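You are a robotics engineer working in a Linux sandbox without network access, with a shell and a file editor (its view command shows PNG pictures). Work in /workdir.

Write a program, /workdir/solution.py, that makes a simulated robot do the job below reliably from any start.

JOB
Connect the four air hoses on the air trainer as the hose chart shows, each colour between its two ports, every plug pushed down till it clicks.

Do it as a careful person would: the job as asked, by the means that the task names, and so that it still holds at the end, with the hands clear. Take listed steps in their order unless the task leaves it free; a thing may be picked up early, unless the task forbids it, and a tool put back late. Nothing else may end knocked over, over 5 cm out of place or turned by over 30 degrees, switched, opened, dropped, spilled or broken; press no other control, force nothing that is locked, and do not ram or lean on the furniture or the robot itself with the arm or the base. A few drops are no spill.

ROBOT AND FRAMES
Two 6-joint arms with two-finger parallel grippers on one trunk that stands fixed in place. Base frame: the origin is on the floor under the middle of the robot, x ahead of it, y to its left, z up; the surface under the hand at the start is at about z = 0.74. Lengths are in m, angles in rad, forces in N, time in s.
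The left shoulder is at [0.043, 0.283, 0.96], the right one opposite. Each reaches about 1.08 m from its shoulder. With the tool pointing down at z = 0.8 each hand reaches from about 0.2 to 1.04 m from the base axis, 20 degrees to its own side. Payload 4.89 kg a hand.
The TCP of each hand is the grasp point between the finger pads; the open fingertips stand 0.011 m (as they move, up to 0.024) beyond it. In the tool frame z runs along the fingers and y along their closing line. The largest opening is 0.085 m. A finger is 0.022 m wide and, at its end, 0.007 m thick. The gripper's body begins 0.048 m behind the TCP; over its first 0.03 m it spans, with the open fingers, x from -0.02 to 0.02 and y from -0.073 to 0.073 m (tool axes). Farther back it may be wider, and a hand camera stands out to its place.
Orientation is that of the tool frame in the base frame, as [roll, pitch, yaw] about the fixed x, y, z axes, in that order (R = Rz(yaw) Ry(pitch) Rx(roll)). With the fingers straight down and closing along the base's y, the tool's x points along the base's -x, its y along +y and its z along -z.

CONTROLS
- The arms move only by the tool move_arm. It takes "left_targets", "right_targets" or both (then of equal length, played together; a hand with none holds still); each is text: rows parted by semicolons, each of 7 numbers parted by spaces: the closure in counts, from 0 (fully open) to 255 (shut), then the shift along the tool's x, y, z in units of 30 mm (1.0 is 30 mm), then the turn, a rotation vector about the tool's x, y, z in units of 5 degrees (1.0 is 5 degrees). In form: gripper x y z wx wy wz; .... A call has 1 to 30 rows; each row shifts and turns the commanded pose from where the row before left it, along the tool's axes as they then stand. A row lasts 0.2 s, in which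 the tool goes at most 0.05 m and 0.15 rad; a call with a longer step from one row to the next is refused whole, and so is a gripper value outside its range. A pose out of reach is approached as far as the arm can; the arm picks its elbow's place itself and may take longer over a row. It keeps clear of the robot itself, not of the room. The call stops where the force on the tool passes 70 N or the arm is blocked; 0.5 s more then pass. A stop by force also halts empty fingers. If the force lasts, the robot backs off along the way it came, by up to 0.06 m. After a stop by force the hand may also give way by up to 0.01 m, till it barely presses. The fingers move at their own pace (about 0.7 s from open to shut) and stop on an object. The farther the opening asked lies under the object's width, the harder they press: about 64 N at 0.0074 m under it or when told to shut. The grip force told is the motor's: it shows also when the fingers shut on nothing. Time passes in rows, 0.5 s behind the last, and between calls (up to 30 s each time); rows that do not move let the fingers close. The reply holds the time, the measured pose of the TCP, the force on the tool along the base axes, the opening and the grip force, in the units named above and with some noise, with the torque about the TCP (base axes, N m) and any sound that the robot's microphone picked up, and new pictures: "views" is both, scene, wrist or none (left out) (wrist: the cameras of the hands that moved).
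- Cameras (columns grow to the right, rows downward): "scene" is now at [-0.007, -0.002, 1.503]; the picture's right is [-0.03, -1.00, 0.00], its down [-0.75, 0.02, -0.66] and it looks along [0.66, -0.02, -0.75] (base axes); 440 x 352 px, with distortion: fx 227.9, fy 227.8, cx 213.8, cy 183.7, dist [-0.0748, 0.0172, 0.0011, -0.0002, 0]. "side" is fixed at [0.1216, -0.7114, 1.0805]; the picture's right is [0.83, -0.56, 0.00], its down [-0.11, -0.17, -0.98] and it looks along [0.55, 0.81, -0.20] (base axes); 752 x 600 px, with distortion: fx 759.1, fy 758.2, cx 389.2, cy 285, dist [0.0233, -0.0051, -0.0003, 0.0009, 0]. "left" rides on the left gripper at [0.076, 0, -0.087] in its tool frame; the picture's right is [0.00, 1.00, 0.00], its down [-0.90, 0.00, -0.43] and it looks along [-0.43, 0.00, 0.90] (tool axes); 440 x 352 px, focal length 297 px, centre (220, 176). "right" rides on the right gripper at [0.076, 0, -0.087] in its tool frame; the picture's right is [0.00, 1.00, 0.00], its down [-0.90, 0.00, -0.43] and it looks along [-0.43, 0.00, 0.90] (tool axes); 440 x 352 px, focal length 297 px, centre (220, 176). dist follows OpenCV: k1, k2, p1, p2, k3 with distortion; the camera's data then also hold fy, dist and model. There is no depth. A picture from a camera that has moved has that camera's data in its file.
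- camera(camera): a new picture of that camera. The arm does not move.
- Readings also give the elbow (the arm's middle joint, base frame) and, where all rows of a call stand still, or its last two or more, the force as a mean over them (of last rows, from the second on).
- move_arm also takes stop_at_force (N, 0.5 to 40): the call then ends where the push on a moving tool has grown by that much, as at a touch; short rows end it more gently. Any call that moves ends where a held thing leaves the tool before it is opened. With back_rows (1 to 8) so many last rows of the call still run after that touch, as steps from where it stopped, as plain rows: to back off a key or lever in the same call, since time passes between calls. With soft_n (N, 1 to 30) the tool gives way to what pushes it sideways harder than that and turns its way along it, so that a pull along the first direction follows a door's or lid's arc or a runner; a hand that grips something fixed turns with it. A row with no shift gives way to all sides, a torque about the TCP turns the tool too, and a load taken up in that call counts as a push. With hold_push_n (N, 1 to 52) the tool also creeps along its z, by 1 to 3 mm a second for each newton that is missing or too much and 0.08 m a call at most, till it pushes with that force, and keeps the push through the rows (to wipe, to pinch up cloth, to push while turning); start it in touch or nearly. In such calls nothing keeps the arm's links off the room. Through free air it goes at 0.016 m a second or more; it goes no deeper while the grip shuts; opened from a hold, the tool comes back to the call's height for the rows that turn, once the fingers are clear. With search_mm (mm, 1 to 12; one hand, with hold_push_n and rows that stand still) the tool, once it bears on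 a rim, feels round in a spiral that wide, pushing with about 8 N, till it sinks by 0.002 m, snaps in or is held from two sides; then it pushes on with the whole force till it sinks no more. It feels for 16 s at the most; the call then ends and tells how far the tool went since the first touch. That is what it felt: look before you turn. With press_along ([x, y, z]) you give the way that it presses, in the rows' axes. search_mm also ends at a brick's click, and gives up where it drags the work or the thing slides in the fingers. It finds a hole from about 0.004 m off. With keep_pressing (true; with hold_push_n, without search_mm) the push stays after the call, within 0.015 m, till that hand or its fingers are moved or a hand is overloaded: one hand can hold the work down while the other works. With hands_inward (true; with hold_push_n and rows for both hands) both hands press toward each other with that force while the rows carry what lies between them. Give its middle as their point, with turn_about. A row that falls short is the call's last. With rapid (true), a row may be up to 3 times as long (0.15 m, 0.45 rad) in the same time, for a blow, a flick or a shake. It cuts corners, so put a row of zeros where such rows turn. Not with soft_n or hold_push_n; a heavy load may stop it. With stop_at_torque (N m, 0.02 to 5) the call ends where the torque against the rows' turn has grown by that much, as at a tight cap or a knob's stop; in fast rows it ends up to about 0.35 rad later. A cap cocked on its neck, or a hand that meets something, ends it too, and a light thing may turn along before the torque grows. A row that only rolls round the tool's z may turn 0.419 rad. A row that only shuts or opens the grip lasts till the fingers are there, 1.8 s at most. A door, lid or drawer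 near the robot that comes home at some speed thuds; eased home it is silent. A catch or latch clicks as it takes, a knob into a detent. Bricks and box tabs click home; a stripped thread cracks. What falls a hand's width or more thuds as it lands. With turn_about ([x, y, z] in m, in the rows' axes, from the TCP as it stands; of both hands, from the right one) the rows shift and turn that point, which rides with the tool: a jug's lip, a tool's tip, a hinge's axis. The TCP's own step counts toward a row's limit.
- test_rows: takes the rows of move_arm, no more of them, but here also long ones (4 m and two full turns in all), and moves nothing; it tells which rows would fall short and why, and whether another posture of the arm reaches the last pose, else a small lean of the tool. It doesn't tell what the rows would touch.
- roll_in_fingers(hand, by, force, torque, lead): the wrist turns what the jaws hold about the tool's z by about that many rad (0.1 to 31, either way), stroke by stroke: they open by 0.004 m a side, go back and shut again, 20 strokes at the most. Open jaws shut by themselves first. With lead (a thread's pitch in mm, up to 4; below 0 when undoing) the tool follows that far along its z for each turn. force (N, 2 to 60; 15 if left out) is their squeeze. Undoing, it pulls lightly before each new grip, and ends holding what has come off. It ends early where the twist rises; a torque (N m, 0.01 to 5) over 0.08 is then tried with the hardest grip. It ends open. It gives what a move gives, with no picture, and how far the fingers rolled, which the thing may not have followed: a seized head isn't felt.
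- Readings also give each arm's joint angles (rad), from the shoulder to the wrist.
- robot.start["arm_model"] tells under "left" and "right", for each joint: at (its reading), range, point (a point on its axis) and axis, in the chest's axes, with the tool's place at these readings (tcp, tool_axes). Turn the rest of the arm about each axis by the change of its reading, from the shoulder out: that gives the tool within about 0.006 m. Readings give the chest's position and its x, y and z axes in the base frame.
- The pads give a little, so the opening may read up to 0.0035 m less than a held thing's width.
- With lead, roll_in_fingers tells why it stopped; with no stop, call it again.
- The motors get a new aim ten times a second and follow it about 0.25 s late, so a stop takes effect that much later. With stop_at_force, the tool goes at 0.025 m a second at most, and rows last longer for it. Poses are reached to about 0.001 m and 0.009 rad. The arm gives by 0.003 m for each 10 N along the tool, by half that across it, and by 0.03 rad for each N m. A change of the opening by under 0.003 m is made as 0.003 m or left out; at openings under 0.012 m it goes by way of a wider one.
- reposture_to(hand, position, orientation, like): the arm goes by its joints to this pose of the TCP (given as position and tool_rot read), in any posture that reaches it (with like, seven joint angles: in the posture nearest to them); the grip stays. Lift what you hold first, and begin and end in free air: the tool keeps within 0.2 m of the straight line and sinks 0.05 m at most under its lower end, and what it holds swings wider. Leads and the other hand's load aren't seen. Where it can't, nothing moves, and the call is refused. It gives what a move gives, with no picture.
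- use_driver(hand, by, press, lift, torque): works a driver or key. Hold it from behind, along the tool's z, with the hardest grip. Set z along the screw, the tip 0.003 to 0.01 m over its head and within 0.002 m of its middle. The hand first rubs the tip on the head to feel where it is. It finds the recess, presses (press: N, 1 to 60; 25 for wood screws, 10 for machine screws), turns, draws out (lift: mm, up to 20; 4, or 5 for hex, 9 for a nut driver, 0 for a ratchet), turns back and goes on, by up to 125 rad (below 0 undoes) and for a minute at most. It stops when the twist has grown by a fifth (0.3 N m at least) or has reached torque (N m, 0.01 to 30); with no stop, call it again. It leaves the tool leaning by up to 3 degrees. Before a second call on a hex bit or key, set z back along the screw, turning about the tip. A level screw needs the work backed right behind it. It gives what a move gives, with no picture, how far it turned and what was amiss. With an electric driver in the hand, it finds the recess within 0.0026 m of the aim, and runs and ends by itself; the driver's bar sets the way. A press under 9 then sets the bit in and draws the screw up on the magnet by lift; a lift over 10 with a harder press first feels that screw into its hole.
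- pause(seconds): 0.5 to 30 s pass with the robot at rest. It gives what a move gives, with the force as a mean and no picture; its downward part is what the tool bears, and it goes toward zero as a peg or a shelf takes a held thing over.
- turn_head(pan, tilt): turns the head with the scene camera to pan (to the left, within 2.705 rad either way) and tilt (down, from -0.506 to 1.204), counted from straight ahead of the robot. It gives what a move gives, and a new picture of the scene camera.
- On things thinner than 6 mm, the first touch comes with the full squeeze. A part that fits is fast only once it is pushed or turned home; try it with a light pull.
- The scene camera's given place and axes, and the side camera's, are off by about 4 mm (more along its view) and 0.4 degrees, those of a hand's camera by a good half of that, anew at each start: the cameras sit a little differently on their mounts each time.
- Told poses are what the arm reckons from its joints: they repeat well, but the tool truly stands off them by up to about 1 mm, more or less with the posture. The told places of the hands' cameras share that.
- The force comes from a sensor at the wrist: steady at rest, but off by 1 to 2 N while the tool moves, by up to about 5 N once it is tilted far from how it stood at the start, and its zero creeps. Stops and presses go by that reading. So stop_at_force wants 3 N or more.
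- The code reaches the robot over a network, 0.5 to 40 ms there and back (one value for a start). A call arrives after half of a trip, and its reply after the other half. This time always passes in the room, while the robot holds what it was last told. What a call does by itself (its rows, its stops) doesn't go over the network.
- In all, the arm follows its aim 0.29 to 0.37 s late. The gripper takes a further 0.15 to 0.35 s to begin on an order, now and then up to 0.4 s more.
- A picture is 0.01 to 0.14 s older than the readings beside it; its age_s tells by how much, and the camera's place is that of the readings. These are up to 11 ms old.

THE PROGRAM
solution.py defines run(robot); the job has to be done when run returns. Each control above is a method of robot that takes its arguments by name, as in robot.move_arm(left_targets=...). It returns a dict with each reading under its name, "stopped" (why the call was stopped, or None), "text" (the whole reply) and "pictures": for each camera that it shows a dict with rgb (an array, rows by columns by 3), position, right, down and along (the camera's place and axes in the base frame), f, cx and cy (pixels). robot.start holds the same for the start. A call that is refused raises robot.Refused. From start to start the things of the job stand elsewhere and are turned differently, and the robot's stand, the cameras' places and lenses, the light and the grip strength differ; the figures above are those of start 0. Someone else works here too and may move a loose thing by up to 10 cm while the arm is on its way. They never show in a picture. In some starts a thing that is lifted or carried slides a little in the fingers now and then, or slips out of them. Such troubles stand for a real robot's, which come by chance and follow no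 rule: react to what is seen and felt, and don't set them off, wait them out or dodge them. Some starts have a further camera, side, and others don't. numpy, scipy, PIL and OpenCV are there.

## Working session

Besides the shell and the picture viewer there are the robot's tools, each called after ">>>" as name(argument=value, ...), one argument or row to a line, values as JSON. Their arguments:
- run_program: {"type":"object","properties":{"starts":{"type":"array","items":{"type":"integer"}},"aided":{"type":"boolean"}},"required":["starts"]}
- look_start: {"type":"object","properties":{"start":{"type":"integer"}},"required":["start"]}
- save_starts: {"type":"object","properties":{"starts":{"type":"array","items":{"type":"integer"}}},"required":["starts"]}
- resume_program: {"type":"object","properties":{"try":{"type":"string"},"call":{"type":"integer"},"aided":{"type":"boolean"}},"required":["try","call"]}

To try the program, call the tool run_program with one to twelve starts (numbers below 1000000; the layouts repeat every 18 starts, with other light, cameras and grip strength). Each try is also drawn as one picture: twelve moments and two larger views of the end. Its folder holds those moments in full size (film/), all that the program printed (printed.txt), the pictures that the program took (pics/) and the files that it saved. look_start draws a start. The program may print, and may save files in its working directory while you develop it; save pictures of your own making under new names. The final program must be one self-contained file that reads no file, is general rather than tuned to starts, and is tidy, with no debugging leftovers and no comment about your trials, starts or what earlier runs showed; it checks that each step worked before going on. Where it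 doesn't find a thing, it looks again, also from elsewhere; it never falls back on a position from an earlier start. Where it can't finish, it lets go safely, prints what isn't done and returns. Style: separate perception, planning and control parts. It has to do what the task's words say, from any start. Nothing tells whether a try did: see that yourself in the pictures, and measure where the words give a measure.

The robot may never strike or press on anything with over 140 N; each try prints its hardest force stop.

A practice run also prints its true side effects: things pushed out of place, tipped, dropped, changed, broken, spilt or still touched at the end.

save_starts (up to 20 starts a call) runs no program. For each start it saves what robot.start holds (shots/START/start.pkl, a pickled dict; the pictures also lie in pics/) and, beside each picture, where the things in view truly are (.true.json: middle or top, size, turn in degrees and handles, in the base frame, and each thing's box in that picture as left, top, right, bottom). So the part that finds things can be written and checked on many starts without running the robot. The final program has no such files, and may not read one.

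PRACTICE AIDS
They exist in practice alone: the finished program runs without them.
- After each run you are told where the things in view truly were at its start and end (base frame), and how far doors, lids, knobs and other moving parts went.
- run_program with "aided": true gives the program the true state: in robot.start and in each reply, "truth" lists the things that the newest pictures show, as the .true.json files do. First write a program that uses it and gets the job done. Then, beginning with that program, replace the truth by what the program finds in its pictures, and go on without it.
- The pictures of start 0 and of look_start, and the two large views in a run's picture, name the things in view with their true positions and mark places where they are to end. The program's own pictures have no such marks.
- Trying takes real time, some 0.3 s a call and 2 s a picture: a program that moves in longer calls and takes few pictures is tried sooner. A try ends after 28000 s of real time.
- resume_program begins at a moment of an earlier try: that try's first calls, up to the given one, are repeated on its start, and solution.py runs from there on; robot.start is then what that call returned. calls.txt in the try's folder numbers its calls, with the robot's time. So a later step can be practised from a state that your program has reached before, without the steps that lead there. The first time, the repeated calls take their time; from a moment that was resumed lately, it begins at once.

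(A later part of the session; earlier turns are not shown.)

View /workdir/view/side_rest.png

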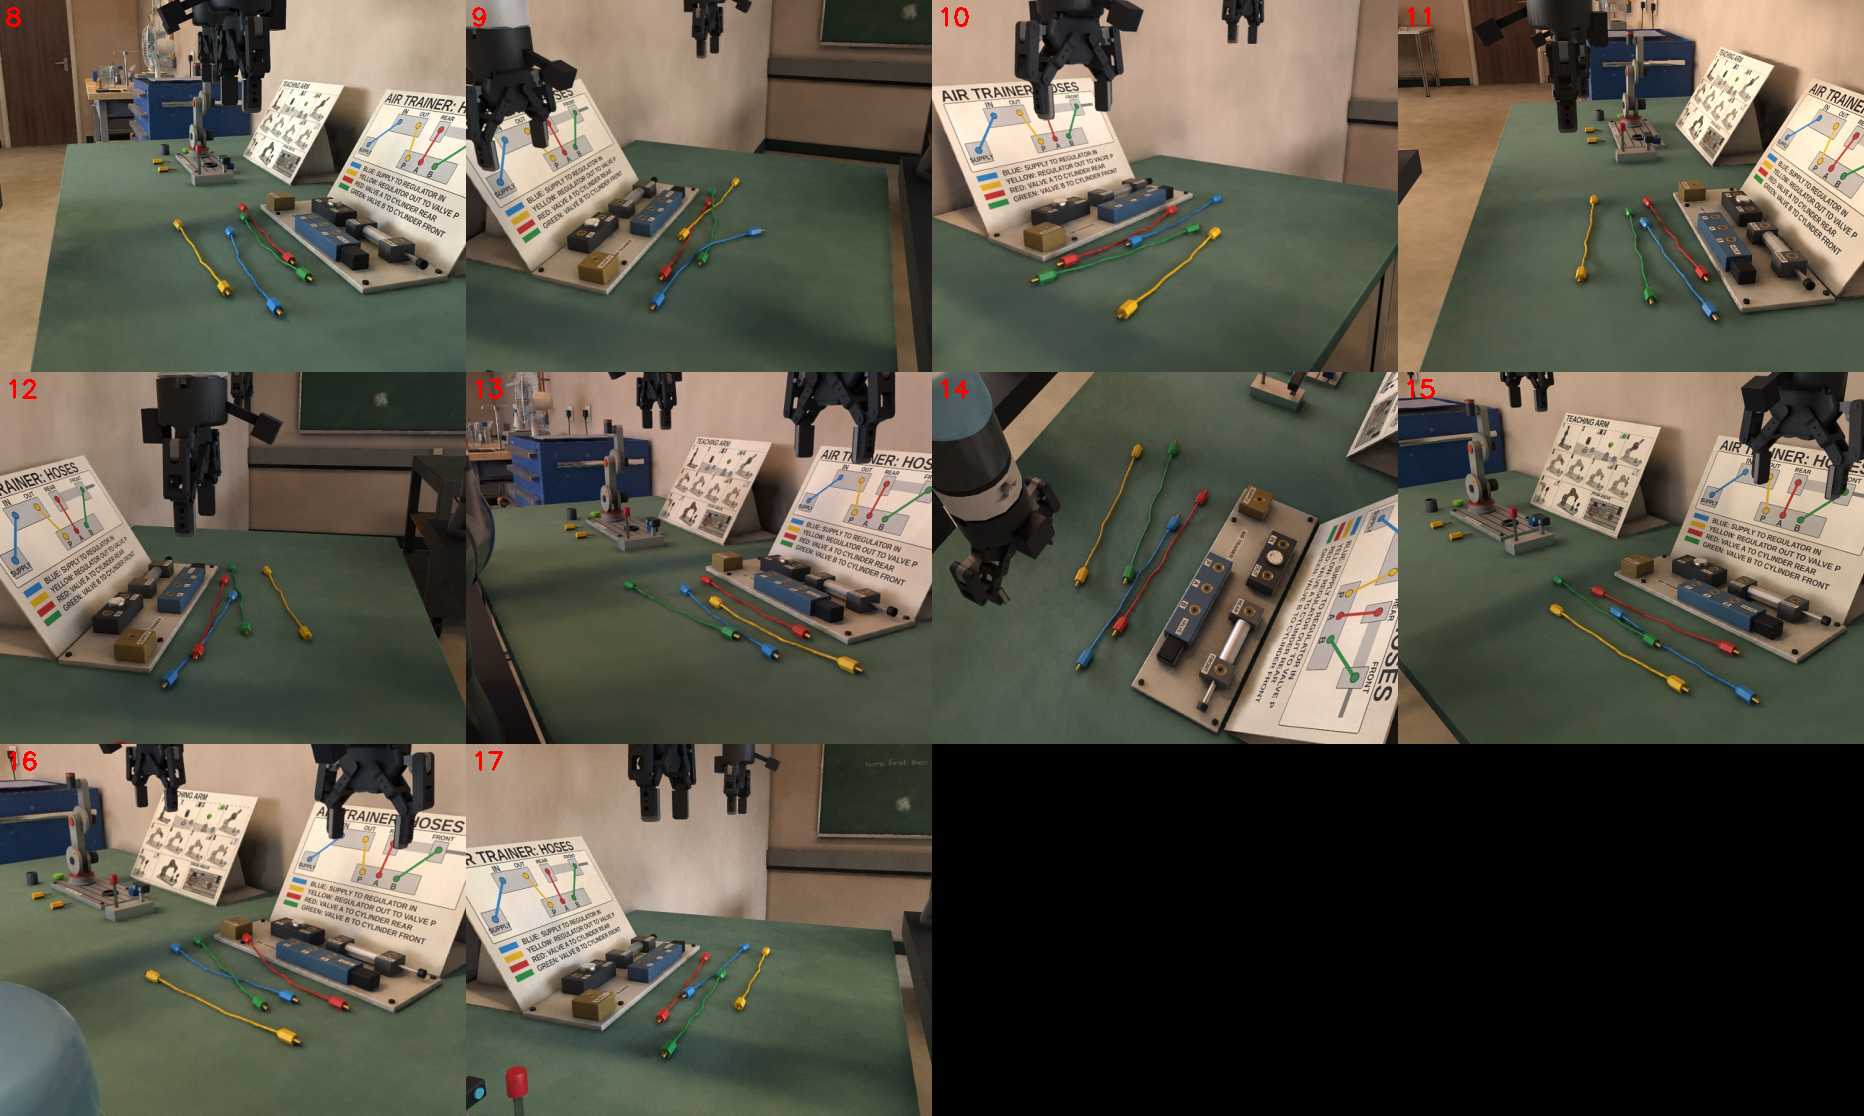

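```bash
mkdir -p /workdir/dev && cd /workdir/dev && cat > base.py <<'E'
import numpy as np, cv2, pickle, time
from scipy.spatial.transform import Rotation as Rot
np.set_printoptions(precision=4, suppress=True, linewidth=200)
def unit(v):
    v=np.asarray(v,float); return v/np.linalg.norm(v)
def pose(p,R):
    T=np.eye(4); T[:3,:3]=R; T[:3,3]=p; return T
def frame(z,xh):
    z=unit(z); y=unit(np.cross(z,xh)); return np.column_stack([np.cross(y,z),y,z])
CAM_P=np.array([0.076,0,-0.087]); CAM_A=np.array([-0.43,0,0.903])
def look_pose(target,direction,dist,xh):
    """camera looks along direction at target; xh: roughly tool x"""
    F=frame(direction,xh)
    C=frame(CAM_A,[1,0,0])
    R=F@C.T
    return pose(np.asarray(target)-unit(direction)*dist-R@CAM_P,R)
class Bot:
    def __init__(s,robot):
        s.r=robot; s.last=robot.start; s.grip={'left':0,'right':0}; s.log=[]
        for h in s.grip: s.grip[h]=int(round(max(0,(0.085-s.last[h+'_finger_gap'])/0.085*255)))
    def T(s,h):
        return pose(s.last[h+'_position'],Rot.from_euler('xyz',s.last[h+'_tool_rot']).as_matrix())
    def keep(s,rep,tag=''):
        if 'left_position' in rep: s.last=rep
        s.log.append((tag,rep)); return rep
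    def rows(s,h,T1,step=0.04,turn=0.12,T0=None):
        T0=s.T(h) if T0 is None else T0
        w=Rot.from_matrix(T0[:3,:3].T@T1[:3,:3]).as_rotvec(); d=T1[:3,3]-T0[:3,3]
        n=int(max(1,np.ceil(np.linalg.norm(d)/step),np.ceil(np.linalg.norm(w)/turn)))
        out=[]
        for i in range(n):
            R=T0[:3,:3]@Rot.from_rotvec(w*i/n).as_matrix()
            out.append([s.grip[h],*(R.T@d/n/0.03),*(np.degrees(w/n)/5)])
        return out
    def play(s,h,rows,tag='',**kw):
        for i in range(0,len(rows),30):
            txt='; '.join(' '.join(f'{v:.4f}' for v in r) for r in rows[i:i+30])
            k=dict(kw)
            if i+30<len(rows): k.pop('views',None)
            rep=s.keep(s.r.move_arm(**{h+'_targets':txt},**k),tag)
            if rep['stopped']: print('stopped',rep['stopped']); break
        return rep
    def go(s,h,T,tag='',step=0.04,turn=0.12,**kw):
        rep=s.play(h,s.rows(h,T,step,turn),tag,**kw)
        E=np.linalg.inv(T)@s.T(h)
        print(tag,h,'err',E[:3,3]*1000,np.degrees(Rot.from_matrix(E[:3,:3]).as_rotvec()),'F',rep[h+'_force'],'gap',rep[h+'_finger_gap'],'q',rep[h+'_joint angles'])
        return rep
    def set_grip(s,h,c,n=1,**kw):
        s.grip[h]=c; rep=s.play(h,[[c,0,0,0,0,0,0]]*n,'grip',**kw); print('grip',c,rep[h+'_finger_gap'],rep[h+'_finger_force']); return rep
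    def shot(s,c,tag=''):
        return s.keep(s.r.camera(camera=c),tag)
    def save(s):
        pickle.dump(s.log,open('log.pkl','wb'))
E
cat > e1.py <<'E'
def run(robot):
    b=Bot(robot); t0=time.time()
    try:
        c=np.array([0.76,0.0,0.77])
        b.go('left',pose([0.45,0.35,1.05],frame([0,0,-1],[-1,0,0])))
        for y in (-0.15,-0.05,0.05,0.13):
            rep=b.go('right',look_pose([0.75,y,0.77],[0.15,0,-1],0.2,[-1,0,0]),'top',views='wrist')
        print(rep['text'])
        for y in (0.1,-0.1):
            b.go('right',look_pose([0.75,y,0.77],[0.8,0,-1],0.22,[-1,0,0]),'obl',views='wrist')
        b.go('right',look_pose([0.75,0,0.77],[0.2,0,-1],0.4,[-1,0,0]),'high',views='both')
        b.go('right',look_pose([0.53,-0.08,0.747],[0.1,0,-1],0.15,[-1,0,0]),'plug',views='wrist')
        for g in (60,120,160,180,200,220,255):
            b.set_grip('right',g,views='wrist' if g in (160,200,255) else 'none')
        b.go('right',look_pose([0.5,-0.1,0.8],[0.1,0,-1],0.3,[-1,0,0]),'up')
        b.go('left',pose([0.5,0.1,0.9],frame([0,0,-1],[-1,0,0])))
        b.set_grip('left',190)
        b.go('right',look_pose([0.5,0.1,0.97],[0,1,-0.1],0.3,[0,0,1]),'gripside',views='wrist')
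        b.go('left',pose([0.5,0.1,0.9],frame([0,0,-1],[0,-1,0])))
        print(b.shot('right','gripfront')['text'])
        b.go('left',pose([0.5,0.1,0.9],frame([0,0,-1],[0,1,0])),step=0.04)
        b.shot('right','gripback')
        b.shot('side')
        print(robot.test_rows(left_targets='190 0 0 1 0 0 0'))
    finally:
        b.save(); print('real',time.time()-t0)
E
cat base.py e1.py > ../solution.py
```

```text
(no output)
```

>>> run_program(
  starts=[0],
  aided=true,
)

```text
start 0: the program ran to its end; ended at 45 s after 26 calls; force stops 0; side effects: none; picture: runs/002_start0/film.png
truly, at the start (base frame, m): blue air hose middle [0.619, 0.115, 0.743]; blue hose plug middle [0.628, 0.268, 0.747], turned -28.0 degrees; blue hose plug middle [0.61, -0.038, 0.747], turned -161.0 degrees; yellow air hose middle [0.525, 0.074, 0.743]; yellow hose plug middle [0.522, 0.228, 0.747], turned 76.0 degrees; yellow hose plug middle [0.527, -0.08, 0.747], turned 103.0 degrees; red air hose middle [0.633, 0.027, 0.743]; red hose plug middle [0.636, 0.181, 0.747], turned 95.0 degrees; red hose plug middle [0.631, -0.126, 0.747], turned 76.0 degrees; green air hose middle [0.599, -0.048, 0.743]; green hose plug middle [0.558, 0.1, 0.747], turned -18.0 degrees; green hose plug middle [0.639, -0.196, 0.747], turned -123.0 degrees; teach pointer middle [0.602, 0.484, 0.797], turned -90.0 degrees; mast camera middle [0.672, 0.485, 0.779], turned 0.0 degrees; tool holder middle [0.638, 0.485, 0.754], turned -90.0 degrees; hose chart middle [0.937, 0.0, 0.873], turned -90.0 degrees
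truly, at the end (base frame, m): blue air hose middle [0.619, 0.115, 0.743]; blue hose plug middle [0.628, 0.268, 0.747], turned -28.0 degrees; blue hose plug middle [0.61, -0.038, 0.747], turned -161.0 degrees; yellow air hose middle [0.525, 0.074, 0.743]; yellow hose plug middle [0.522, 0.228, 0.747], turned 76.0 degrees; yellow hose plug middle [0.527, -0.08, 0.747], turned 103.0 degrees; red air hose middle [0.633, 0.027, 0.743]; red hose plug middle [0.636, 0.181, 0.747], turned 95.0 degrees; red hose plug middle [0.631, -0.126, 0.747], turned 76.0 degrees; green air hose middle [0.599, -0.048, 0.743]; green hose plug middle [0.558, 0.1, 0.747], turned -18.0 degrees; teach pointer middle [0.602, 0.484, 0.797], turned -90.0 degrees; tool holder middle [0.638, 0.485, 0.754], turned -90.0 degrees; mast camera middle [0.672, 0.485, 0.779], turned 0.0 degrees; hose chart middle [0.937, 0.0, 0.873], turned -90.0 degrees
 0.258, 0.0, 1.936, 2.194, 1.567, 3.061]
{'stopped': None, 'text': 'every row is in reach', 'every row is in reach': '', 'truth': [{'name': 'blue air hose', 'centre': [0.619, 0.115, 0.743], 'corners': [[0.611, -0.02, 0.747], [0.627, 0.25, 0.747], [0.627, 0.25, 0.747], [0.611, -0.02, 0.747]], 'top_z': 0.747}, {'name': 'blue hose plug', 'centre': [0.628, 0.268, 0.747], 'size': [0.015, 0.017, 0.039], 'yaw': -28.0, 'tilt': 90, 'foot_top_z': [0.74, 0.755]}, {'name': 'blue hose plug', 'centre': [0.61, -0.038, 0.747], 'size': [0.015, 0.017, 0.039], 'yaw': -161.0, 'tilt': 90, 'foot_top_z': [0.74, 0.755]}, {'name': 'yellow air hose', 'centre': [0.525, 0.074, 0.743], 'corners': [[0.526, -0.061, 0.747], [0.526, -0.061, 0.747], [0.522, 0.209, 0.747], [0.522, 0.209, 0.747]], 'top_z': 0.747}, {'name': 'yellow hose plug', 'centre': [0.522, 0.228, 0.747], 'size': [0.015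, 0.017, 0.039], 'yaw': 76.0, 'tilt': 90, 'foot_top_z': [0.74, 0.755]}, {'name': 'yellow hose plug', 'centre': [0.527, -0.08, 0.747], 'size': [0.015, 0.017, 0.039], 'yaw': 103.0, 'tilt': 90, 'foot_top_z': [0.74, 0.755]}, {'name': 'red air hose', 'centre': [0.633, 0.027, 0.743], 'corners': [[0.631, -0.108, 0.747], [0.631, -0.108, 0.747], [0.635, 0.162, 0.747], [0.635, 0.162, 0.747]], 'top_z': 0.747}, {'name': 'red hose plug', 'centre': [0.636, 0.181, 0.747], 'size': [0.015, 0.017, 0.039], 'yaw': 95.0, 'tilt': 90, 'foot_top_z': [0.74, 0.755]}, {'name': 'red hose plug', 'centre': [0.631, -0.126, 0.747], 'size': [0.015, 0.017, 0.039], 'yaw': 76.0, 'tilt': 90, 'foot_top_z': [0.74, 0.755]}, {'name': 'green air hose', 'centre': [0.599, -0.048, 0.743], 'corners': [[0.634, -0.178, 0.747], [0.634, -0.178, 0.747], [0.563, 0.082, 0.747], [0.563, 0.082, 0.747]], 'top_z': 0.747}, {'name': 'green hose plug', 'centre': [0.558, 0.1, 0.747], 'size': [0.015, 0.017, 0.039], 'yaw': -18.0, 'tilt': 90, 'foot_top_z': [0.74, 0.755]}, {'name': 'teach pointer', 'centre': [0.602, 0.484, 0.797], 'size': [0.018, 0.018, 0.105], 'yaw': -90.0, 'tilt': 2, 'foot_top_z': [0.744, 0.849]}, {'name': 'tool holder', 'centre': [0.638, 0.485, 0.754], 'size': [0.044, 0.11, 0.028], 'yaw': -90.0, 'tilt': 0, 'foot_top_z': [0.74, 0.768]}, {'name': 'mast camera', 'centre': [0.672, 0.485, 0.779], 'size': [0.024, 0.048, 0.07], 'yaw': 0.0, 'tilt': 0, 'foot_top_z': [0.744, 0.814]}, {'name': 'hose chart', 'centre': [0.937, 0.0, 0.873], 'size': [0.42, 0.193, 0.265], 'yaw': -90.0, 'tilt': 0, 'foot_top_z': [0.74, 1.005]}], 'pictures': {}}
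real 27.916486978530884
```

```bash
cd /workdir/runs/002_start0; ls . pics; cut -c1-220 printed.txt | head -70; cat calls.txt | cut -c1-150 | head -8
```

```text
.:
calls.txt
film
film.png
log.pkl
pics
printed.txt
solution.py

pics:
000_left.json
000_left.png
000_right.json
000_right.png
000_scene.json
000_scene.png
000_side.json
000_side.png
002_right.json
002_right.png
003_right.json
003_right.png
005_right.json
005_right.png
006_right.json
006_right.png
007_right.json
007_right.png
009_right.json
009_right.png
010_right.json
010_right.png
010_scene.json
010_scene.png
011_right.json
011_right.png
015_right.json
015_right.png
017_right.json
017_right.png
020_right.json
020_right.png
025_right.json
025_right.png
028_right.json
028_right.png
031_right.json
031_right.png
032_side.json
032_side.png
 left err [ 0.4 -0.4 -0.5] [ 0.2058 -0.1147 -0.0338] F [0.1, -0.4, -0.2] gap 0.0851 q [-0.169, -0.267, 0.0, 2.037, 1.772, 1.567, -0.169]
top right err [-0.0374  0.7     0.1184] [0.0646 0.0843 0.0872] F [-0.2, 0.8, -1.0] gap 0.0851 q [0.171, 0.918, 0.0, 0.899, 1.524, 1.524, 0.166]
top right err [-0.3784 -0.8    -0.8216] [-0.0134  0.0843 -0.0325] F [-0.4, 0.7, -0.6] gap 0.0851 q [0.286, 1.042, 0.0, 0.663, 1.419, 1.489, 0.276]
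top right err [ 0.5949 -0.9     0.1018] [-0.294  -0.1447 -0.0877] F [0.3, 0.6, -0.4] gap 0.0851 q [0.394, 1.349, 0.0, 0.051, 1.129, 1.456, 0.379]
top right err [  1.3311 -78.1      0.4305] [-0.2533 -0.3167 -0.0332] F [-0.4, 1.0, -0.9] gap 0.0851 q [0.398, 1.354, 0.0, 0.037, 1.126, 1.456, 0.382]
t: 8.9
left_position: [0.4499, 0.3497, 1.0504]
left_tool_rot: [3.142, 0.0, -3.142]
left_force: [0.2, -0.2, 0.2]
left_moment: [0.03, 0.05, -0.02]
left_finger_gap: 0.0851
left_finger_force: 0.0
left_joint angles: [-0.168, -0.265, 0.0, 2.035, 1.77, 1.571, -0.168]
left_elbow: [-0.0491, 0.3952, 1.3702]
right_position: [0.7663, 0.0519, 0.8624]
right_tool_rot: [3.137, -0.29, -3.141]
right_force: [-0.4, 1.0, -0.9]
right_moment: [-0.12, 0.0, 0.05]
right_finger_gap: 0.0851
right_finger_force: 0.1
right_joint angles: [0.398, 1.354, 0.0, 0.037, 1.126, 1.456, 0.382]
right_elbow: [0.4399, -0.2531, 1.0508]
right hand out of reach, approached as far as the arm can: row 1 (row 1: joint 3 at its end (1 is at the shoulder); short by 0.025 m and 0.0 rad)
right joints allow a turn about the tool's z of: [2.618, -3.316]
chest position: [0.0001, 0.0002, 0.9599]
chest axes: [[1.0, 0.0, 0.0], [0.0, 1.0, 0.0], [0.0, 0.0, 1.0]]
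head pan, tilt: [-0.024, 0.85]
obl right err [-0.6061  0.2     0.3872] [ 0.0442 -0.039  -0.2004] F [0.0, -0.8, 0.4] gap 0.0851 q [0.55, 0.843, 0.0, 1.126, 2.166, 1.691, 0.536]
obl right err [ 1.5297 -0.4     0.2973] [-0.1321 -0.2113  0.3115] F [0.3, -0.6, 0.5] gap 0.0851 q [0.295, 0.593, 0.0, 1.59, 2.409, 1.635, 0.291]
high right err [-1.3572  0.4    -0.0434] [ 0.1138  0.3423 -0.0887] F [-0.3, 0.6, -0.2] gap 0.0851 q [0.365, 1.026, 0.0, 0.188, 0.977, 1.484, 0.353]
plug right err [-1.0802  0.4     0.3448] [ 0.1604 -0.2723 -0.1937] F [0.1, 1.1, -0.5] gap 0.0851 q [0.332, 0.658, 0.0, 1.599, 1.932, 1.464, 0.311]
grip 60 0.0651 0.1
grip 120 0.0451 0.0
grip 160 0.0326 0.0
grip 180 0.0252 0.0
grip 200 0.0185 0.0
grip 220 0.0111 0.1
grip 255 0.0 47.3
up right err [-0.1408 -1.2     0.3162] [-0.1991 -0.1578  0.3016] F [0.4, 1.6, -1.1] gap 0.0 q [0.319, 0.326, 0.0, 1.534, 1.536, 1.461, 0.307]
 left err [0.3 0.4 0.1] [-0.2058  0.1147 -0.0338] F [0.0, -0.1, 0.0] gap 0.0851 q [0.38, 0.26, 0.0, 1.934, 2.192, 1.574, 0.38]
grip 190 0.0211 0.0
gripside right err [-0.16   0.4   -0.222] [ 0.0733 -0.0553  0.1699] F [-1.9, -3.9, 1.8] gap 0.0 q [-0.075, 0.876, 0.0, 1.721, -0.333, 0.351, -1.344]
 left err [ 0.4 -0.7  0. ] [-0.0913  0.0002 -0.2175] F [0.4, 0.1, -0.4] gap 0.0211 q [0.379, 0.262, 0.0, 1.932, 2.19, 1.571, 1.953]
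taken
 left err [1.8 0.6 0. ] [ -0.1301  -0.2085 116.0694] F [0.1, -0.5, -0.3] gap 0.0211 q [0.375, 0.258, 0.0, 1.936, 2.194, 1.567, 3.061]
{'stopped': None, 'text': 'every row is in reach', 'every row is in reach': '', 'truth': [{'name': 'blue air hose', 'centre': [0.619, 0.115, 0.743], 'corners': [[0.611, -0.02, 0.747], [0.627, 0.25, 0.747], [0.627, 0.25, 
real 27.916486978530884
1 1.5 s move_arm
2 3.4 s move_arm
3 5.5 s move_arm
4 7.1 s move_arm
5 8.9 s move_arm
6 10.6 s move_arm
7 12.5 s move_arm
8 15.4 s move_arm
```

```bash
cd /workdir; cat > dev/m.py <<'E'
import sys,cv2,numpy as np
# m.py out scale cols files...
out,sc,n=sys.argv[1],float(sys.argv[2]),int(sys.argv[3])
ims=[]
for f in sys.argv[4:]:
    im=cv2.imread(f); im=cv2.resize(im,(int(440*sc),int(352*sc)),interpolation=cv2.INTER_CUBIC if sc*440>im.shape[1] else cv2.INTER_AREA)
    cv2.putText(im,f.split('/')[-1][:-4],(5,18),0,0.55,(255,0,255),2); ims.append(im)
while len(ims)%n: ims.append(np.zeros_like(ims[0]))
cv2.imwrite('/workdir/view/'+out+'.png',np.vstack([np.hstack(ims[j:j+n]) for j in range(0,len(ims),n)]))
E
P=runs/002_start0/pics; python3 dev/m.py a 1.7 2 $P/002_right.png $P/005_right.png $P/007_right.png $P/009_right.png;  python3 dev/m.py b 1.4 3 $P/010_right.png $P/011_right.png $P/017_right.png $P/025_right.png $P/028_right.png $P/031_right.png
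```

```text
(no output)
```

View /workdir/view/a.png

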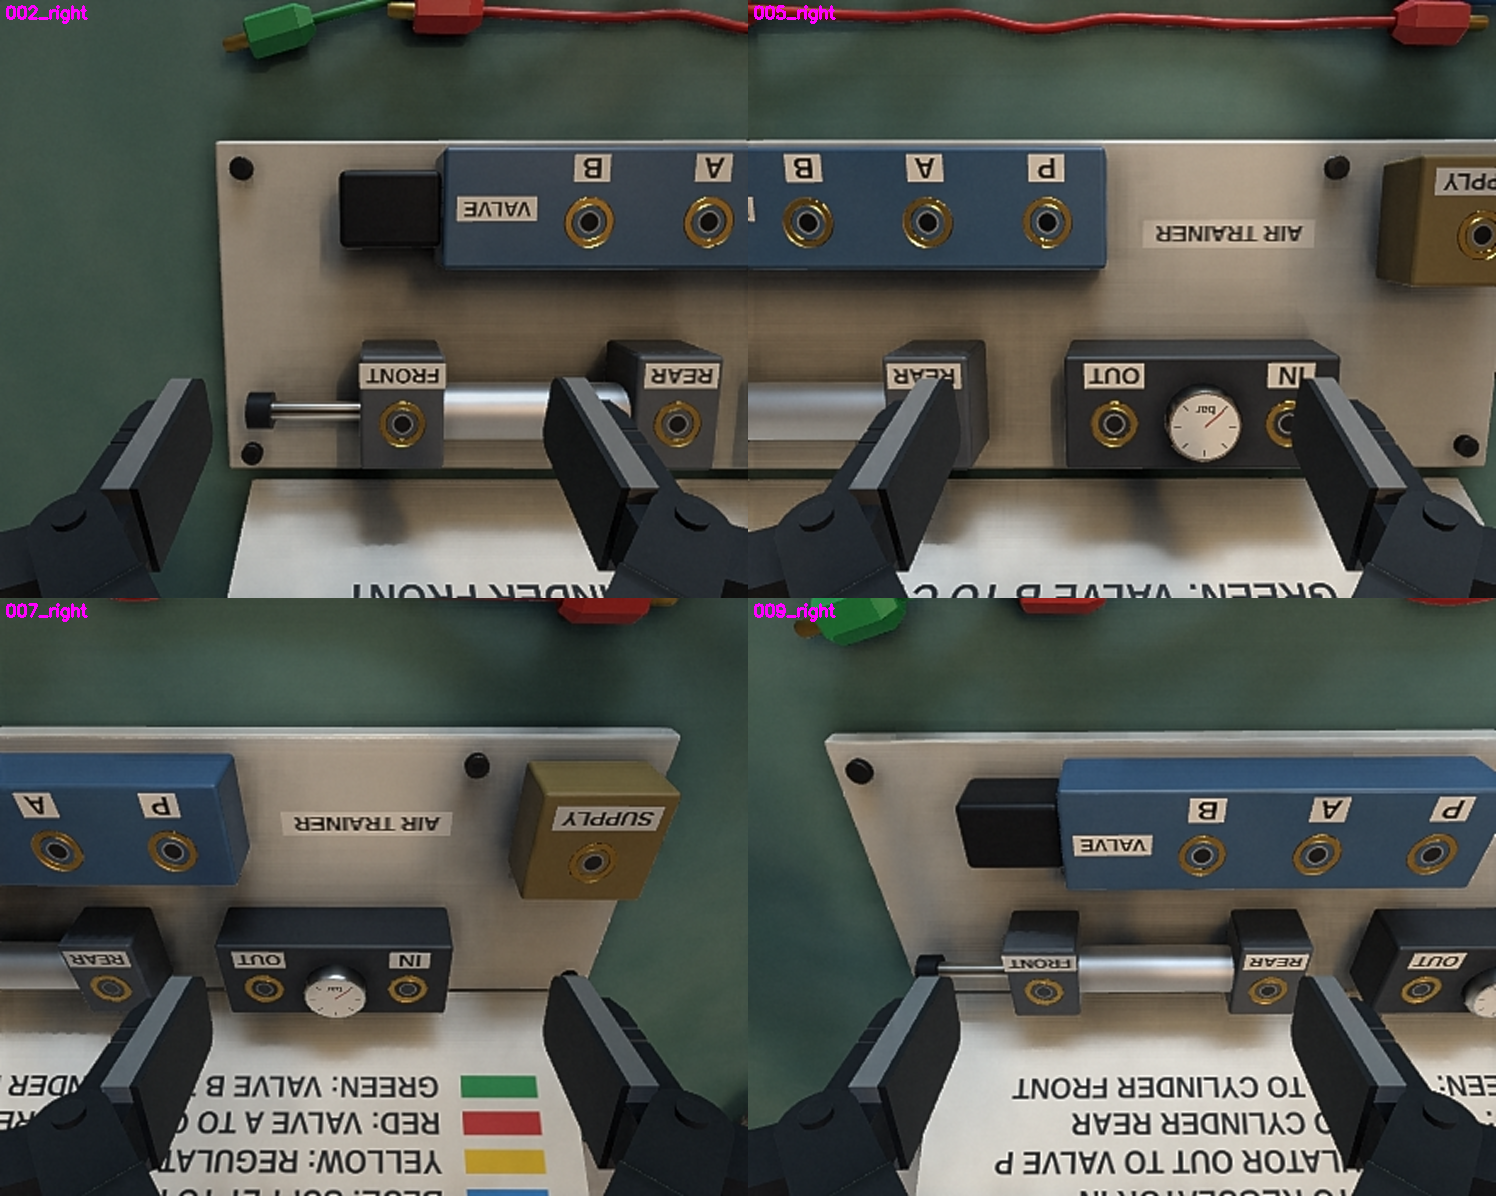

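View /workdir/view/b.png

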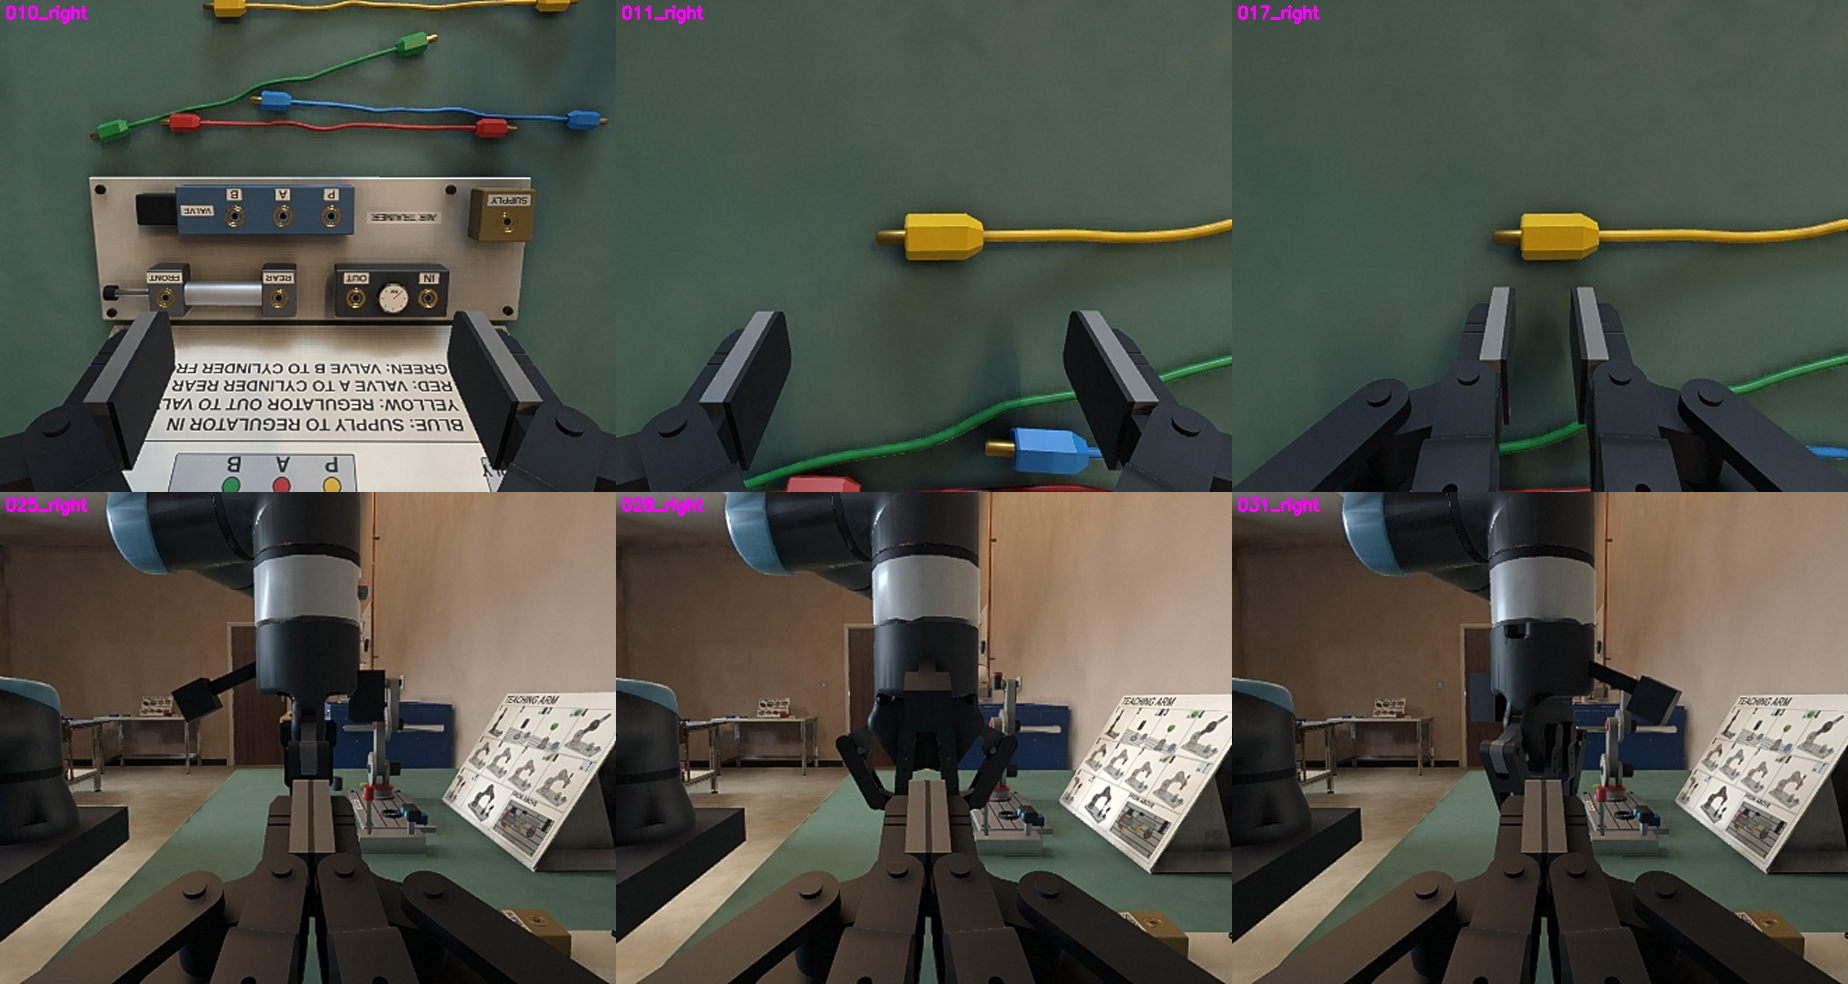

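```bash
cd /workdir/dev; cat > util.py <<'E'
import numpy as np,cv2,json,pickle
np.set_printoptions(precision=4, suppress=True, linewidth=200)
def load(run,name):
    d=json.load(open(f'/workdir/runs/{run}/pics/{name}.json'))
    d={k:(np.array(v) if isinstance(v,list) else v) for k,v in d.items()}
    d['rgb']=cv2.imread(f'/workdir/runs/{run}/pics/{name}.png')[...,::-1].copy(); return d
def Rc(p): return np.array([p['right'],p['down'],p['along']])
def proj(p,X):
    c=(np.asarray(X)-p['position'])@Rc(p).T
    return c[...,:2]/c[...,2:]*p['f']+[p['cx']-.5,p['cy']-.5]
def ray(p,uv):
    d=np.array([(uv[0]+.5-p['cx'])/p['f'],(uv[1]+.5-p['cy'])/p['f'],1])@Rc(p); return d/np.linalg.norm(d)
def tri(obs):
    A=np.zeros((3,3));b=np.zeros(3)
    for p,uv in obs:
        d=ray(p,uv);M=np.eye(3)-np.outer(d,d);A+=M;b+=M@p['position']
    X=np.linalg.solve(A,b); return X,[proj(p,X)-uv for p,uv in obs]
def onz(p,uv,z):
    d=ray(p,uv); return p['position']+d*(z-p['position'][2])/d[2]
E
cat > t1.py <<'E'
from util import *
O={'002':(1.7,0,0,dict(B=(590,222),A=(708,222),FRONT=(402,424),REAR=(677,423),c1=(216,143),c2=(230,467),v1=(443,150),v2=(443,269),s1=(241,168),s2=(252,453))),
'005':(1.7,748,0,dict(B=(807,222),A=(927,222),P=(1046,222),SUPPLY=(1482,235),OUT=(1113,424),c3=(1485,466),v3=(1105,150),v4=(1106,268),g=(1204,426),s3=(1337,167),s4=(1466,445))),
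'007':(1.7,0,598,dict(A=(57,849),P=(172,850),SUPPLY=(593,861),REAR=(110,988),OUT=(263,988),IN=(407,989),c4=(680,737),v3=(224,782),v4=(234,883),g=(335,996),s3=(477,765))),
'009':(1.7,748,598,dict(B=(1202,855),A=(1317,855),P=(1431,854),FRONT=(1043,991),REAR=(1268,991),OUT=(1421,989),c1=(825,743),v1=(1059,789),v2=(1066,889),s1=(859,771))),
'010':(1.4,0,0,dict(B=(234,215),A=(283,215),P=(331,215),SUPPLY=(507,221),FRONT=(165,297),REAR=(279,298),OUT=(355,298),IN=(428,298),c1=(90,178),c2=(104,320),c3=(520,319),c4=(531,179),g=(393,298),s1=(100,189),s2=(112,313),s3=(451,190),s4=(508,311)))}
P={k:load('002_start0',k+'_right') for k in O}
obs={}
for k,(s,ox,oy,D) in O.items():
    g=cv2.cvtColor(P[k]['rgb'],cv2.COLOR_RGB2GRAY).astype(float)
    for n,(u,v) in D.items():
        uv=np.array([(u-ox+.5)/s-.5,(v-oy+.5)/s-.5])
        obs.setdefault(n,[]).append((P[k],uv))
for n,o in obs.items():
    if len(o)>1:
        X,r=tri(o); print(n,X,np.abs(r).max().round(2))
def ortho(p,z,x0=0.66,x1=0.86,y0=-0.22,y1=0.24,res=0.0003):
    xs=np.arange(x1,x0,-res); ys=np.arange(y1,y0,-res)
    X=np.stack([*np.meshgrid(xs,ys,indexing='ij'),np.full((len(xs),len(ys)),z)],-1)
    uv=proj(p,X).astype(np.float32)
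    im=cv2.remap(p['rgb'][...,::-1],uv[...,0],uv[...,1],cv2.INTER_CUBIC)
    for x in np.arange(x0,x1+1e-6,0.02):
        r=int((x1-x)/res); cv2.line(im,(0,r),(im.shape[1],r),(255,0,255),1); cv2.putText(im,f'{x:.2f}',(2,r-2),0,.45,(255,255,255))
    for y in np.arange(y0,y1+1e-6,0.02):
        c=int((y1-y)/res); cv2.line(im,(c,0),(c,im.shape[0]),(255,0,255),1); cv2.putText(im,f'{y:.2f}',(c+2,im.shape[0]-4),0,.45,(255,255,255))
    return im
a=ortho(P['002'],0.7745);b=ortho(P['005'],0.7745);c=ortho(P['007'],0.7745)
a[:,:850]=b[:,:850]; a[:,:400]=c[:,:400]
cv2.imwrite('../view/a.png',a)
E
python3 t1.py
```

```text
B [ 0.7201 -0.0685  0.7764] 2.52
A [ 0.7205 -0.0234  0.776 ] 2.65
FRONT [ 0.7984 -0.1379  0.7785] 0.97
REAR [ 0.8002 -0.0282  0.7767] 2.88
c1 [ 0.6869 -0.2148  0.7486] 1.05
c2 [ 0.8384 -0.22    0.7348] 0.28
v1 [ 0.6939 -0.1233  0.7749] 1.41
v2 [ 0.7374 -0.1232  0.7776] 0.62
s1 [ 0.6974 -0.2042  0.7514] 0.85
s2 [ 0.8277 -0.2072  0.7419] 0.3
P [0.7204 0.0215 0.777 ] 2.5
SUPPLY [0.7244 0.1848 0.778 ] 1.99
OUT [0.7996 0.0461 0.7773] 1.63
c3 [0.8385 0.2308 0.7321] 1.21
v3 [0.6941 0.0448 0.773 ] 2.6
v4 [0.7369 0.0437 0.7775] 0.04
g [0.7966 0.0814 0.7849] 1.28
s3 [0.6973 0.1404 0.7508] 1.4
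s4 [0.8247 0.213  0.741 ] 0.42
IN [0.7984 0.1161 0.7795] 0.47
c4 [0.6864 0.218  0.7501] 0.01
```

View /workdir/view/a.png

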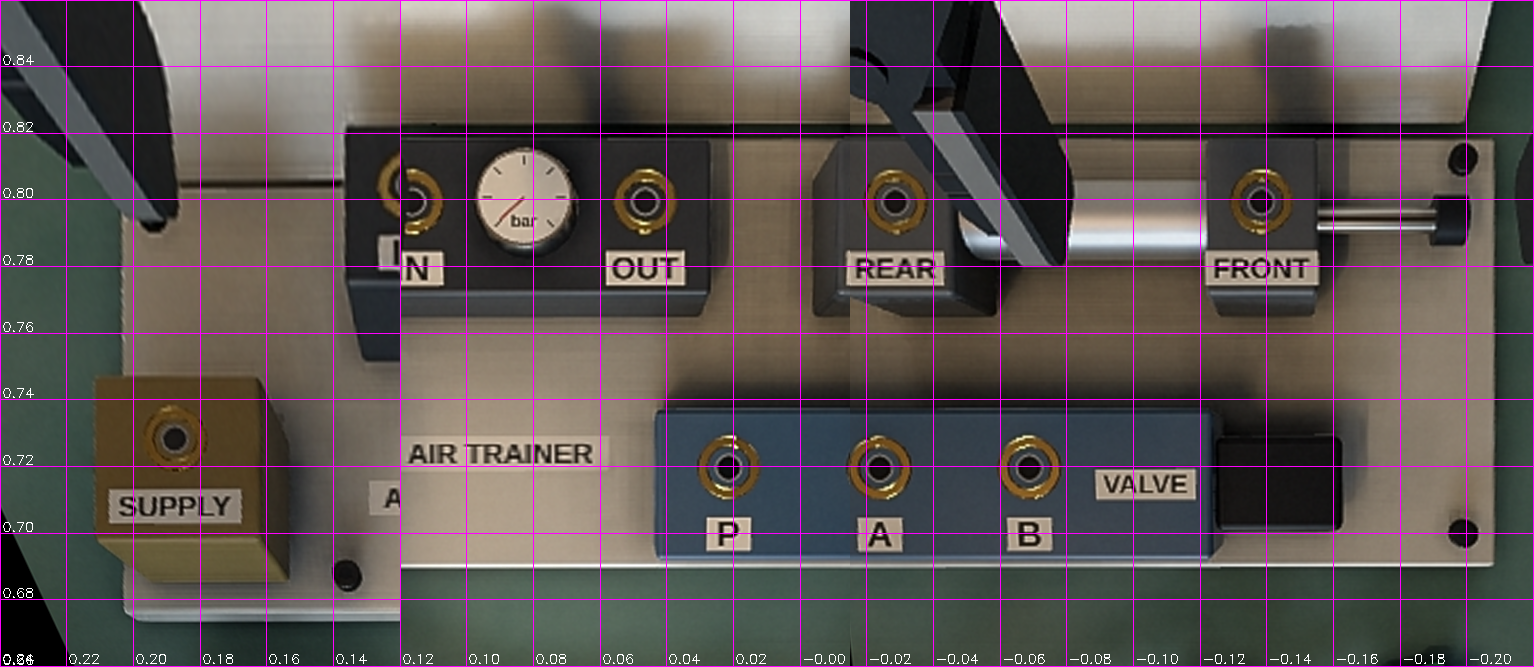

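```bash
cd /workdir/dev; cat > e2.py <<'E'
def tool_for(S,a,u,th,sa=0.0274,su=-0.0184):
    a=unit(a);u=unit(u-np.dot(u,a)*a)
    x=np.sin(th)*a+np.cos(th)*u; z=np.cos(th)*a-np.sin(th)*u
    return pose(np.asarray(S)-sa*a-su*u,np.column_stack([x,np.cross(z,x),z]))
def tr(b):
    for t in b.last.get('truth',[]):
        if 'yellow' in t['name']: print('   ',t)
def run(robot):
    b=Bot(robot); t0=time.time(); th=np.radians(45); Z=np.array([0,0,1.])
    try:
        h='left'
        b.go('right',pose([0.5,-0.4,1.0],frame([0,0,-1],[-1,0,0])))
        a=unit([0.03,-1,0]); S=np.array([0.527,-0.080,0.7475])+0.0085*a
        b.set_grip(h,150)
        b.go(h,tool_for(S+0.08*Z,a,Z,th),'pre',views='wrist')
        b.go(h,tool_for(S+0.01*Z,a,Z,th),'pre2',views='wrist')
        b.go(h,tool_for(S,a,Z,th),'at',stop_at_force=5,views='wrist')
        b.set_grip(h,255,views='wrist'); print(b.last['left_force'])
        b.go(h,tool_for(S+0.08*Z,a,Z,th),'lift',views='wrist'); tr(b)
        b.shot('side')
        b.go(h,tool_for(S+0.12*Z,-Z,a,th),'pitch',views='wrist'); tr(b)
        b.shot('side')
        port=np.array([0.80,0.0465,0.777]); u=np.array([-1.,0,0])
        b.go(h,tool_for(port+0.09*Z,-Z,u,th),'over',views='wrist'); tr(b)
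        b.shot('side')
        b.go(h,tool_for(port+0.016*Z,-Z,u,th),'near',views='wrist'); tr(b)
        b.shot('side')
        R=b.T(h)[:3,:3]
        rep=b.play(h,[[255,0,0,0,0,0,0]]*10,'ins',hold_push_n=45,search_mm=6,press_along=list(map(float,R.T@-Z)),views='wrist')
        print(rep['text']); tr(b); b.shot('side')
        b.set_grip(h,170,views='wrist')
        T=b.T(h); T[:3,3]-=T[:3,2]*0.08
        b.go(h,T,'back',views='wrist'); tr(b)
        b.shot('side')
        b.go(h,look_pose([0.68,0.1,0.78],[0.5,0,-1],0.4,[-1,0,0]),'look',views='both');tr(b)
        b.shot('side')
    finally:
        b.save(); print('real',time.time()-t0)
E
cat base.py e2.py > ../solution.py
```

```text
(no output)
```

>>> run_program(
  starts=[0],
  aided=true,
)

```text
start 0: the program ran to its end; ended at 34 s after 21 calls; force stops 0; side effects: none; picture: runs/003_start0/film.png
truly, at the start (base frame, m): blue air hose middle [0.619, 0.115, 0.743]; blue hose plug middle [0.628, 0.268, 0.747], turned -28.0 degrees; blue hose plug middle [0.61, -0.038, 0.747], turned -161.0 degrees; yellow air hose middle [0.525, 0.074, 0.743]; yellow hose plug middle [0.522, 0.228, 0.747], turned 76.0 degrees; yellow hose plug middle [0.527, -0.08, 0.747], turned 103.0 degrees; red air hose middle [0.633, 0.027, 0.743]; red hose plug middle [0.636, 0.181, 0.747], turned 95.0 degrees; red hose plug middle [0.631, -0.126, 0.747], turned 76.0 degrees; green air hose middle [0.599, -0.048, 0.743]; green hose plug middle [0.558, 0.1, 0.747], turned -18.0 degrees; green hose plug middle [0.639, -0.196, 0.747], turned -123.0 degrees; teach pointer middle [0.602, 0.484, 0.797], turned -90.0 degrees; mast camera middle [0.672, 0.485, 0.779], turned 0.0 degrees; tool holder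 middle [0.638, 0.485, 0.754], turned -90.0 degrees; hose chart middle [0.937, 0.0, 0.873], turned -90.0 degrees
truly, at the end (base frame, m): blue air hose middle [0.625, 0.115, 0.743]; blue hose plug middle [0.628, 0.268, 0.747], turned 17.0 degrees; blue hose plug middle [0.61, -0.037, 0.747], turned -116.0 degrees; yellow air hose middle [0.776, 0.109, 0.789]; yellow hose plug middle [0.66, 0.12, 0.749], turned -66.0 degrees; yellow hose plug middle [0.798, 0.045, 0.789], turned -180.0 degrees; red air hose middle [0.641, 0.027, 0.743]; red hose plug middle [0.637, 0.18, 0.748], turned 100.0 degrees; red hose plug middle [0.63, -0.126, 0.747], turned 52.0 degrees; green air hose middle [0.599, -0.048, 0.743]; green hose plug middle [0.558, 0.1, 0.747], turned 2.0 degrees; green hose plug middle [0.639, -0.196, 0.747], turned -123.0 degrees; hose chart middle [0.937, 0.0, 0.873], turned -90.0 degrees
ght_tool_rot: [-3.141, 0.001, -3.141]
right_force: [0.5, 0.2, -0.4]
right_mean force: [0.43, 0.14, 0.08]
right_moment: [-0.03, 0.08, 0.0]
right_finger_gap: 0.0851
right_finger_force: 0.0
right_joint angles: [-0.262, -0.11, 0.0, 2.049, 1.939, 1.571, -0.262]
right_elbow: [0.0159, -0.4011, 1.3818]
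left joints allow a turn about the tool's z of: [3.316, -2.793]
the left tool went since the first touch: [-0.0042, -0.0015, -0.0151]
chest position: [-0.0, 0.0002, 0.9599]
chest axes: [[1.0, 0.0, 0.0002], [0.0, 1.0, 0.0], [-0.0002, 0.0, 1.0]]
head pan, tilt: [-0.024, 0.85]
heard: snap
stopped in row 10 (left hand): it sank and bears again, or is held from two sides; the commanded pose is now the measured one
    {'name': 'yellow air hose', 'centre': [0.776, 0.109, 0.789], 'corners': [[0.798, 0.045, 0.807], [0.822, 0.094, 0.817], [0.706, 0.132, 0.754], [0.678, 0.125, 0.751]], 'top_z': 0.834}
    {'name': 'yellow hose plug', 'centre': [0.66, 0.12, 0.749], 'size': [0.015, 0.017, 0.039], 'yaw': -66.0, 'tilt': 83, 'foot_top_z': [0.735, 0.763]}
    {'name': 'yellow hose plug', 'centre': [0.798, 0.045, 0.789], 'size': [0.015, 0.017, 0.039], 'yaw': -180.0, 'tilt': 1, 'foot_top_z': [0.769, 0.808]}
grip 170 0.0281 0.1
back left err [0.4968 1.1739 1.6248] [-0. -0. -0.] F [0.3, 2.7, -1.2] gap 0.0285 q [0.464, 0.843, 0.0, 1.782, 3.547, 1.953, 0.279]
    {'name': 'yellow air hose', 'centre': [0.776, 0.109, 0.789], 'corners': [[0.798, 0.045, 0.812], [0.822, 0.094, 0.817], [0.706, 0.132, 0.754], [0.678, 0.125, 0.751]], 'top_z': 0.834}
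    {'name': 'yellow hose plug', 'centre': [0.66, 0.12, 0.749], 'size': [0.015, 0.017, 0.039], 'yaw': -66.0, 'tilt': 83, 'foot_top_z': [0.735, 0.763]}
    {'name': 'yellow hose plug', 'centre': [0.798, 0.045, 0.789], 'size': [0.015, 0.017, 0.039], 'yaw': -180.0, 'tilt': 1, 'foot_top_z': [0.769, 0.808]}
look left err [-0.9218 -0.2     0.266 ] [-0.0381 -0.1014 -0.2058] F [0.1, -0.1, -0.3] gap 0.0285 q [0.333, 0.255, 0.0, 1.52, 1.794, 1.578, 0.337]
    {'name': 'yellow air hose', 'centre': [0.776, 0.109, 0.789], 'corners': [[0.798, 0.045, 0.812], [0.822, 0.094, 0.817], [0.706, 0.132, 0.754], [0.678, 0.125, 0.751]], 'top_z': 0.834}
    {'name': 'yellow hose plug', 'centre': [0.66, 0.12, 0.749], 'size': [0.015, 0.017, 0.039], 'yaw': -66.0, 'tilt': 83, 'foot_top_z': [0.735, 0.763]}
    {'name': 'yellow hose plug', 'centre': [0.798, 0.045, 0.789], 'size': [0.015, 0.017, 0.039], 'yaw': -180.0, 'tilt': 1, 'foot_top_z': [0.769, 0.808]}
real 42.895652770996094
```

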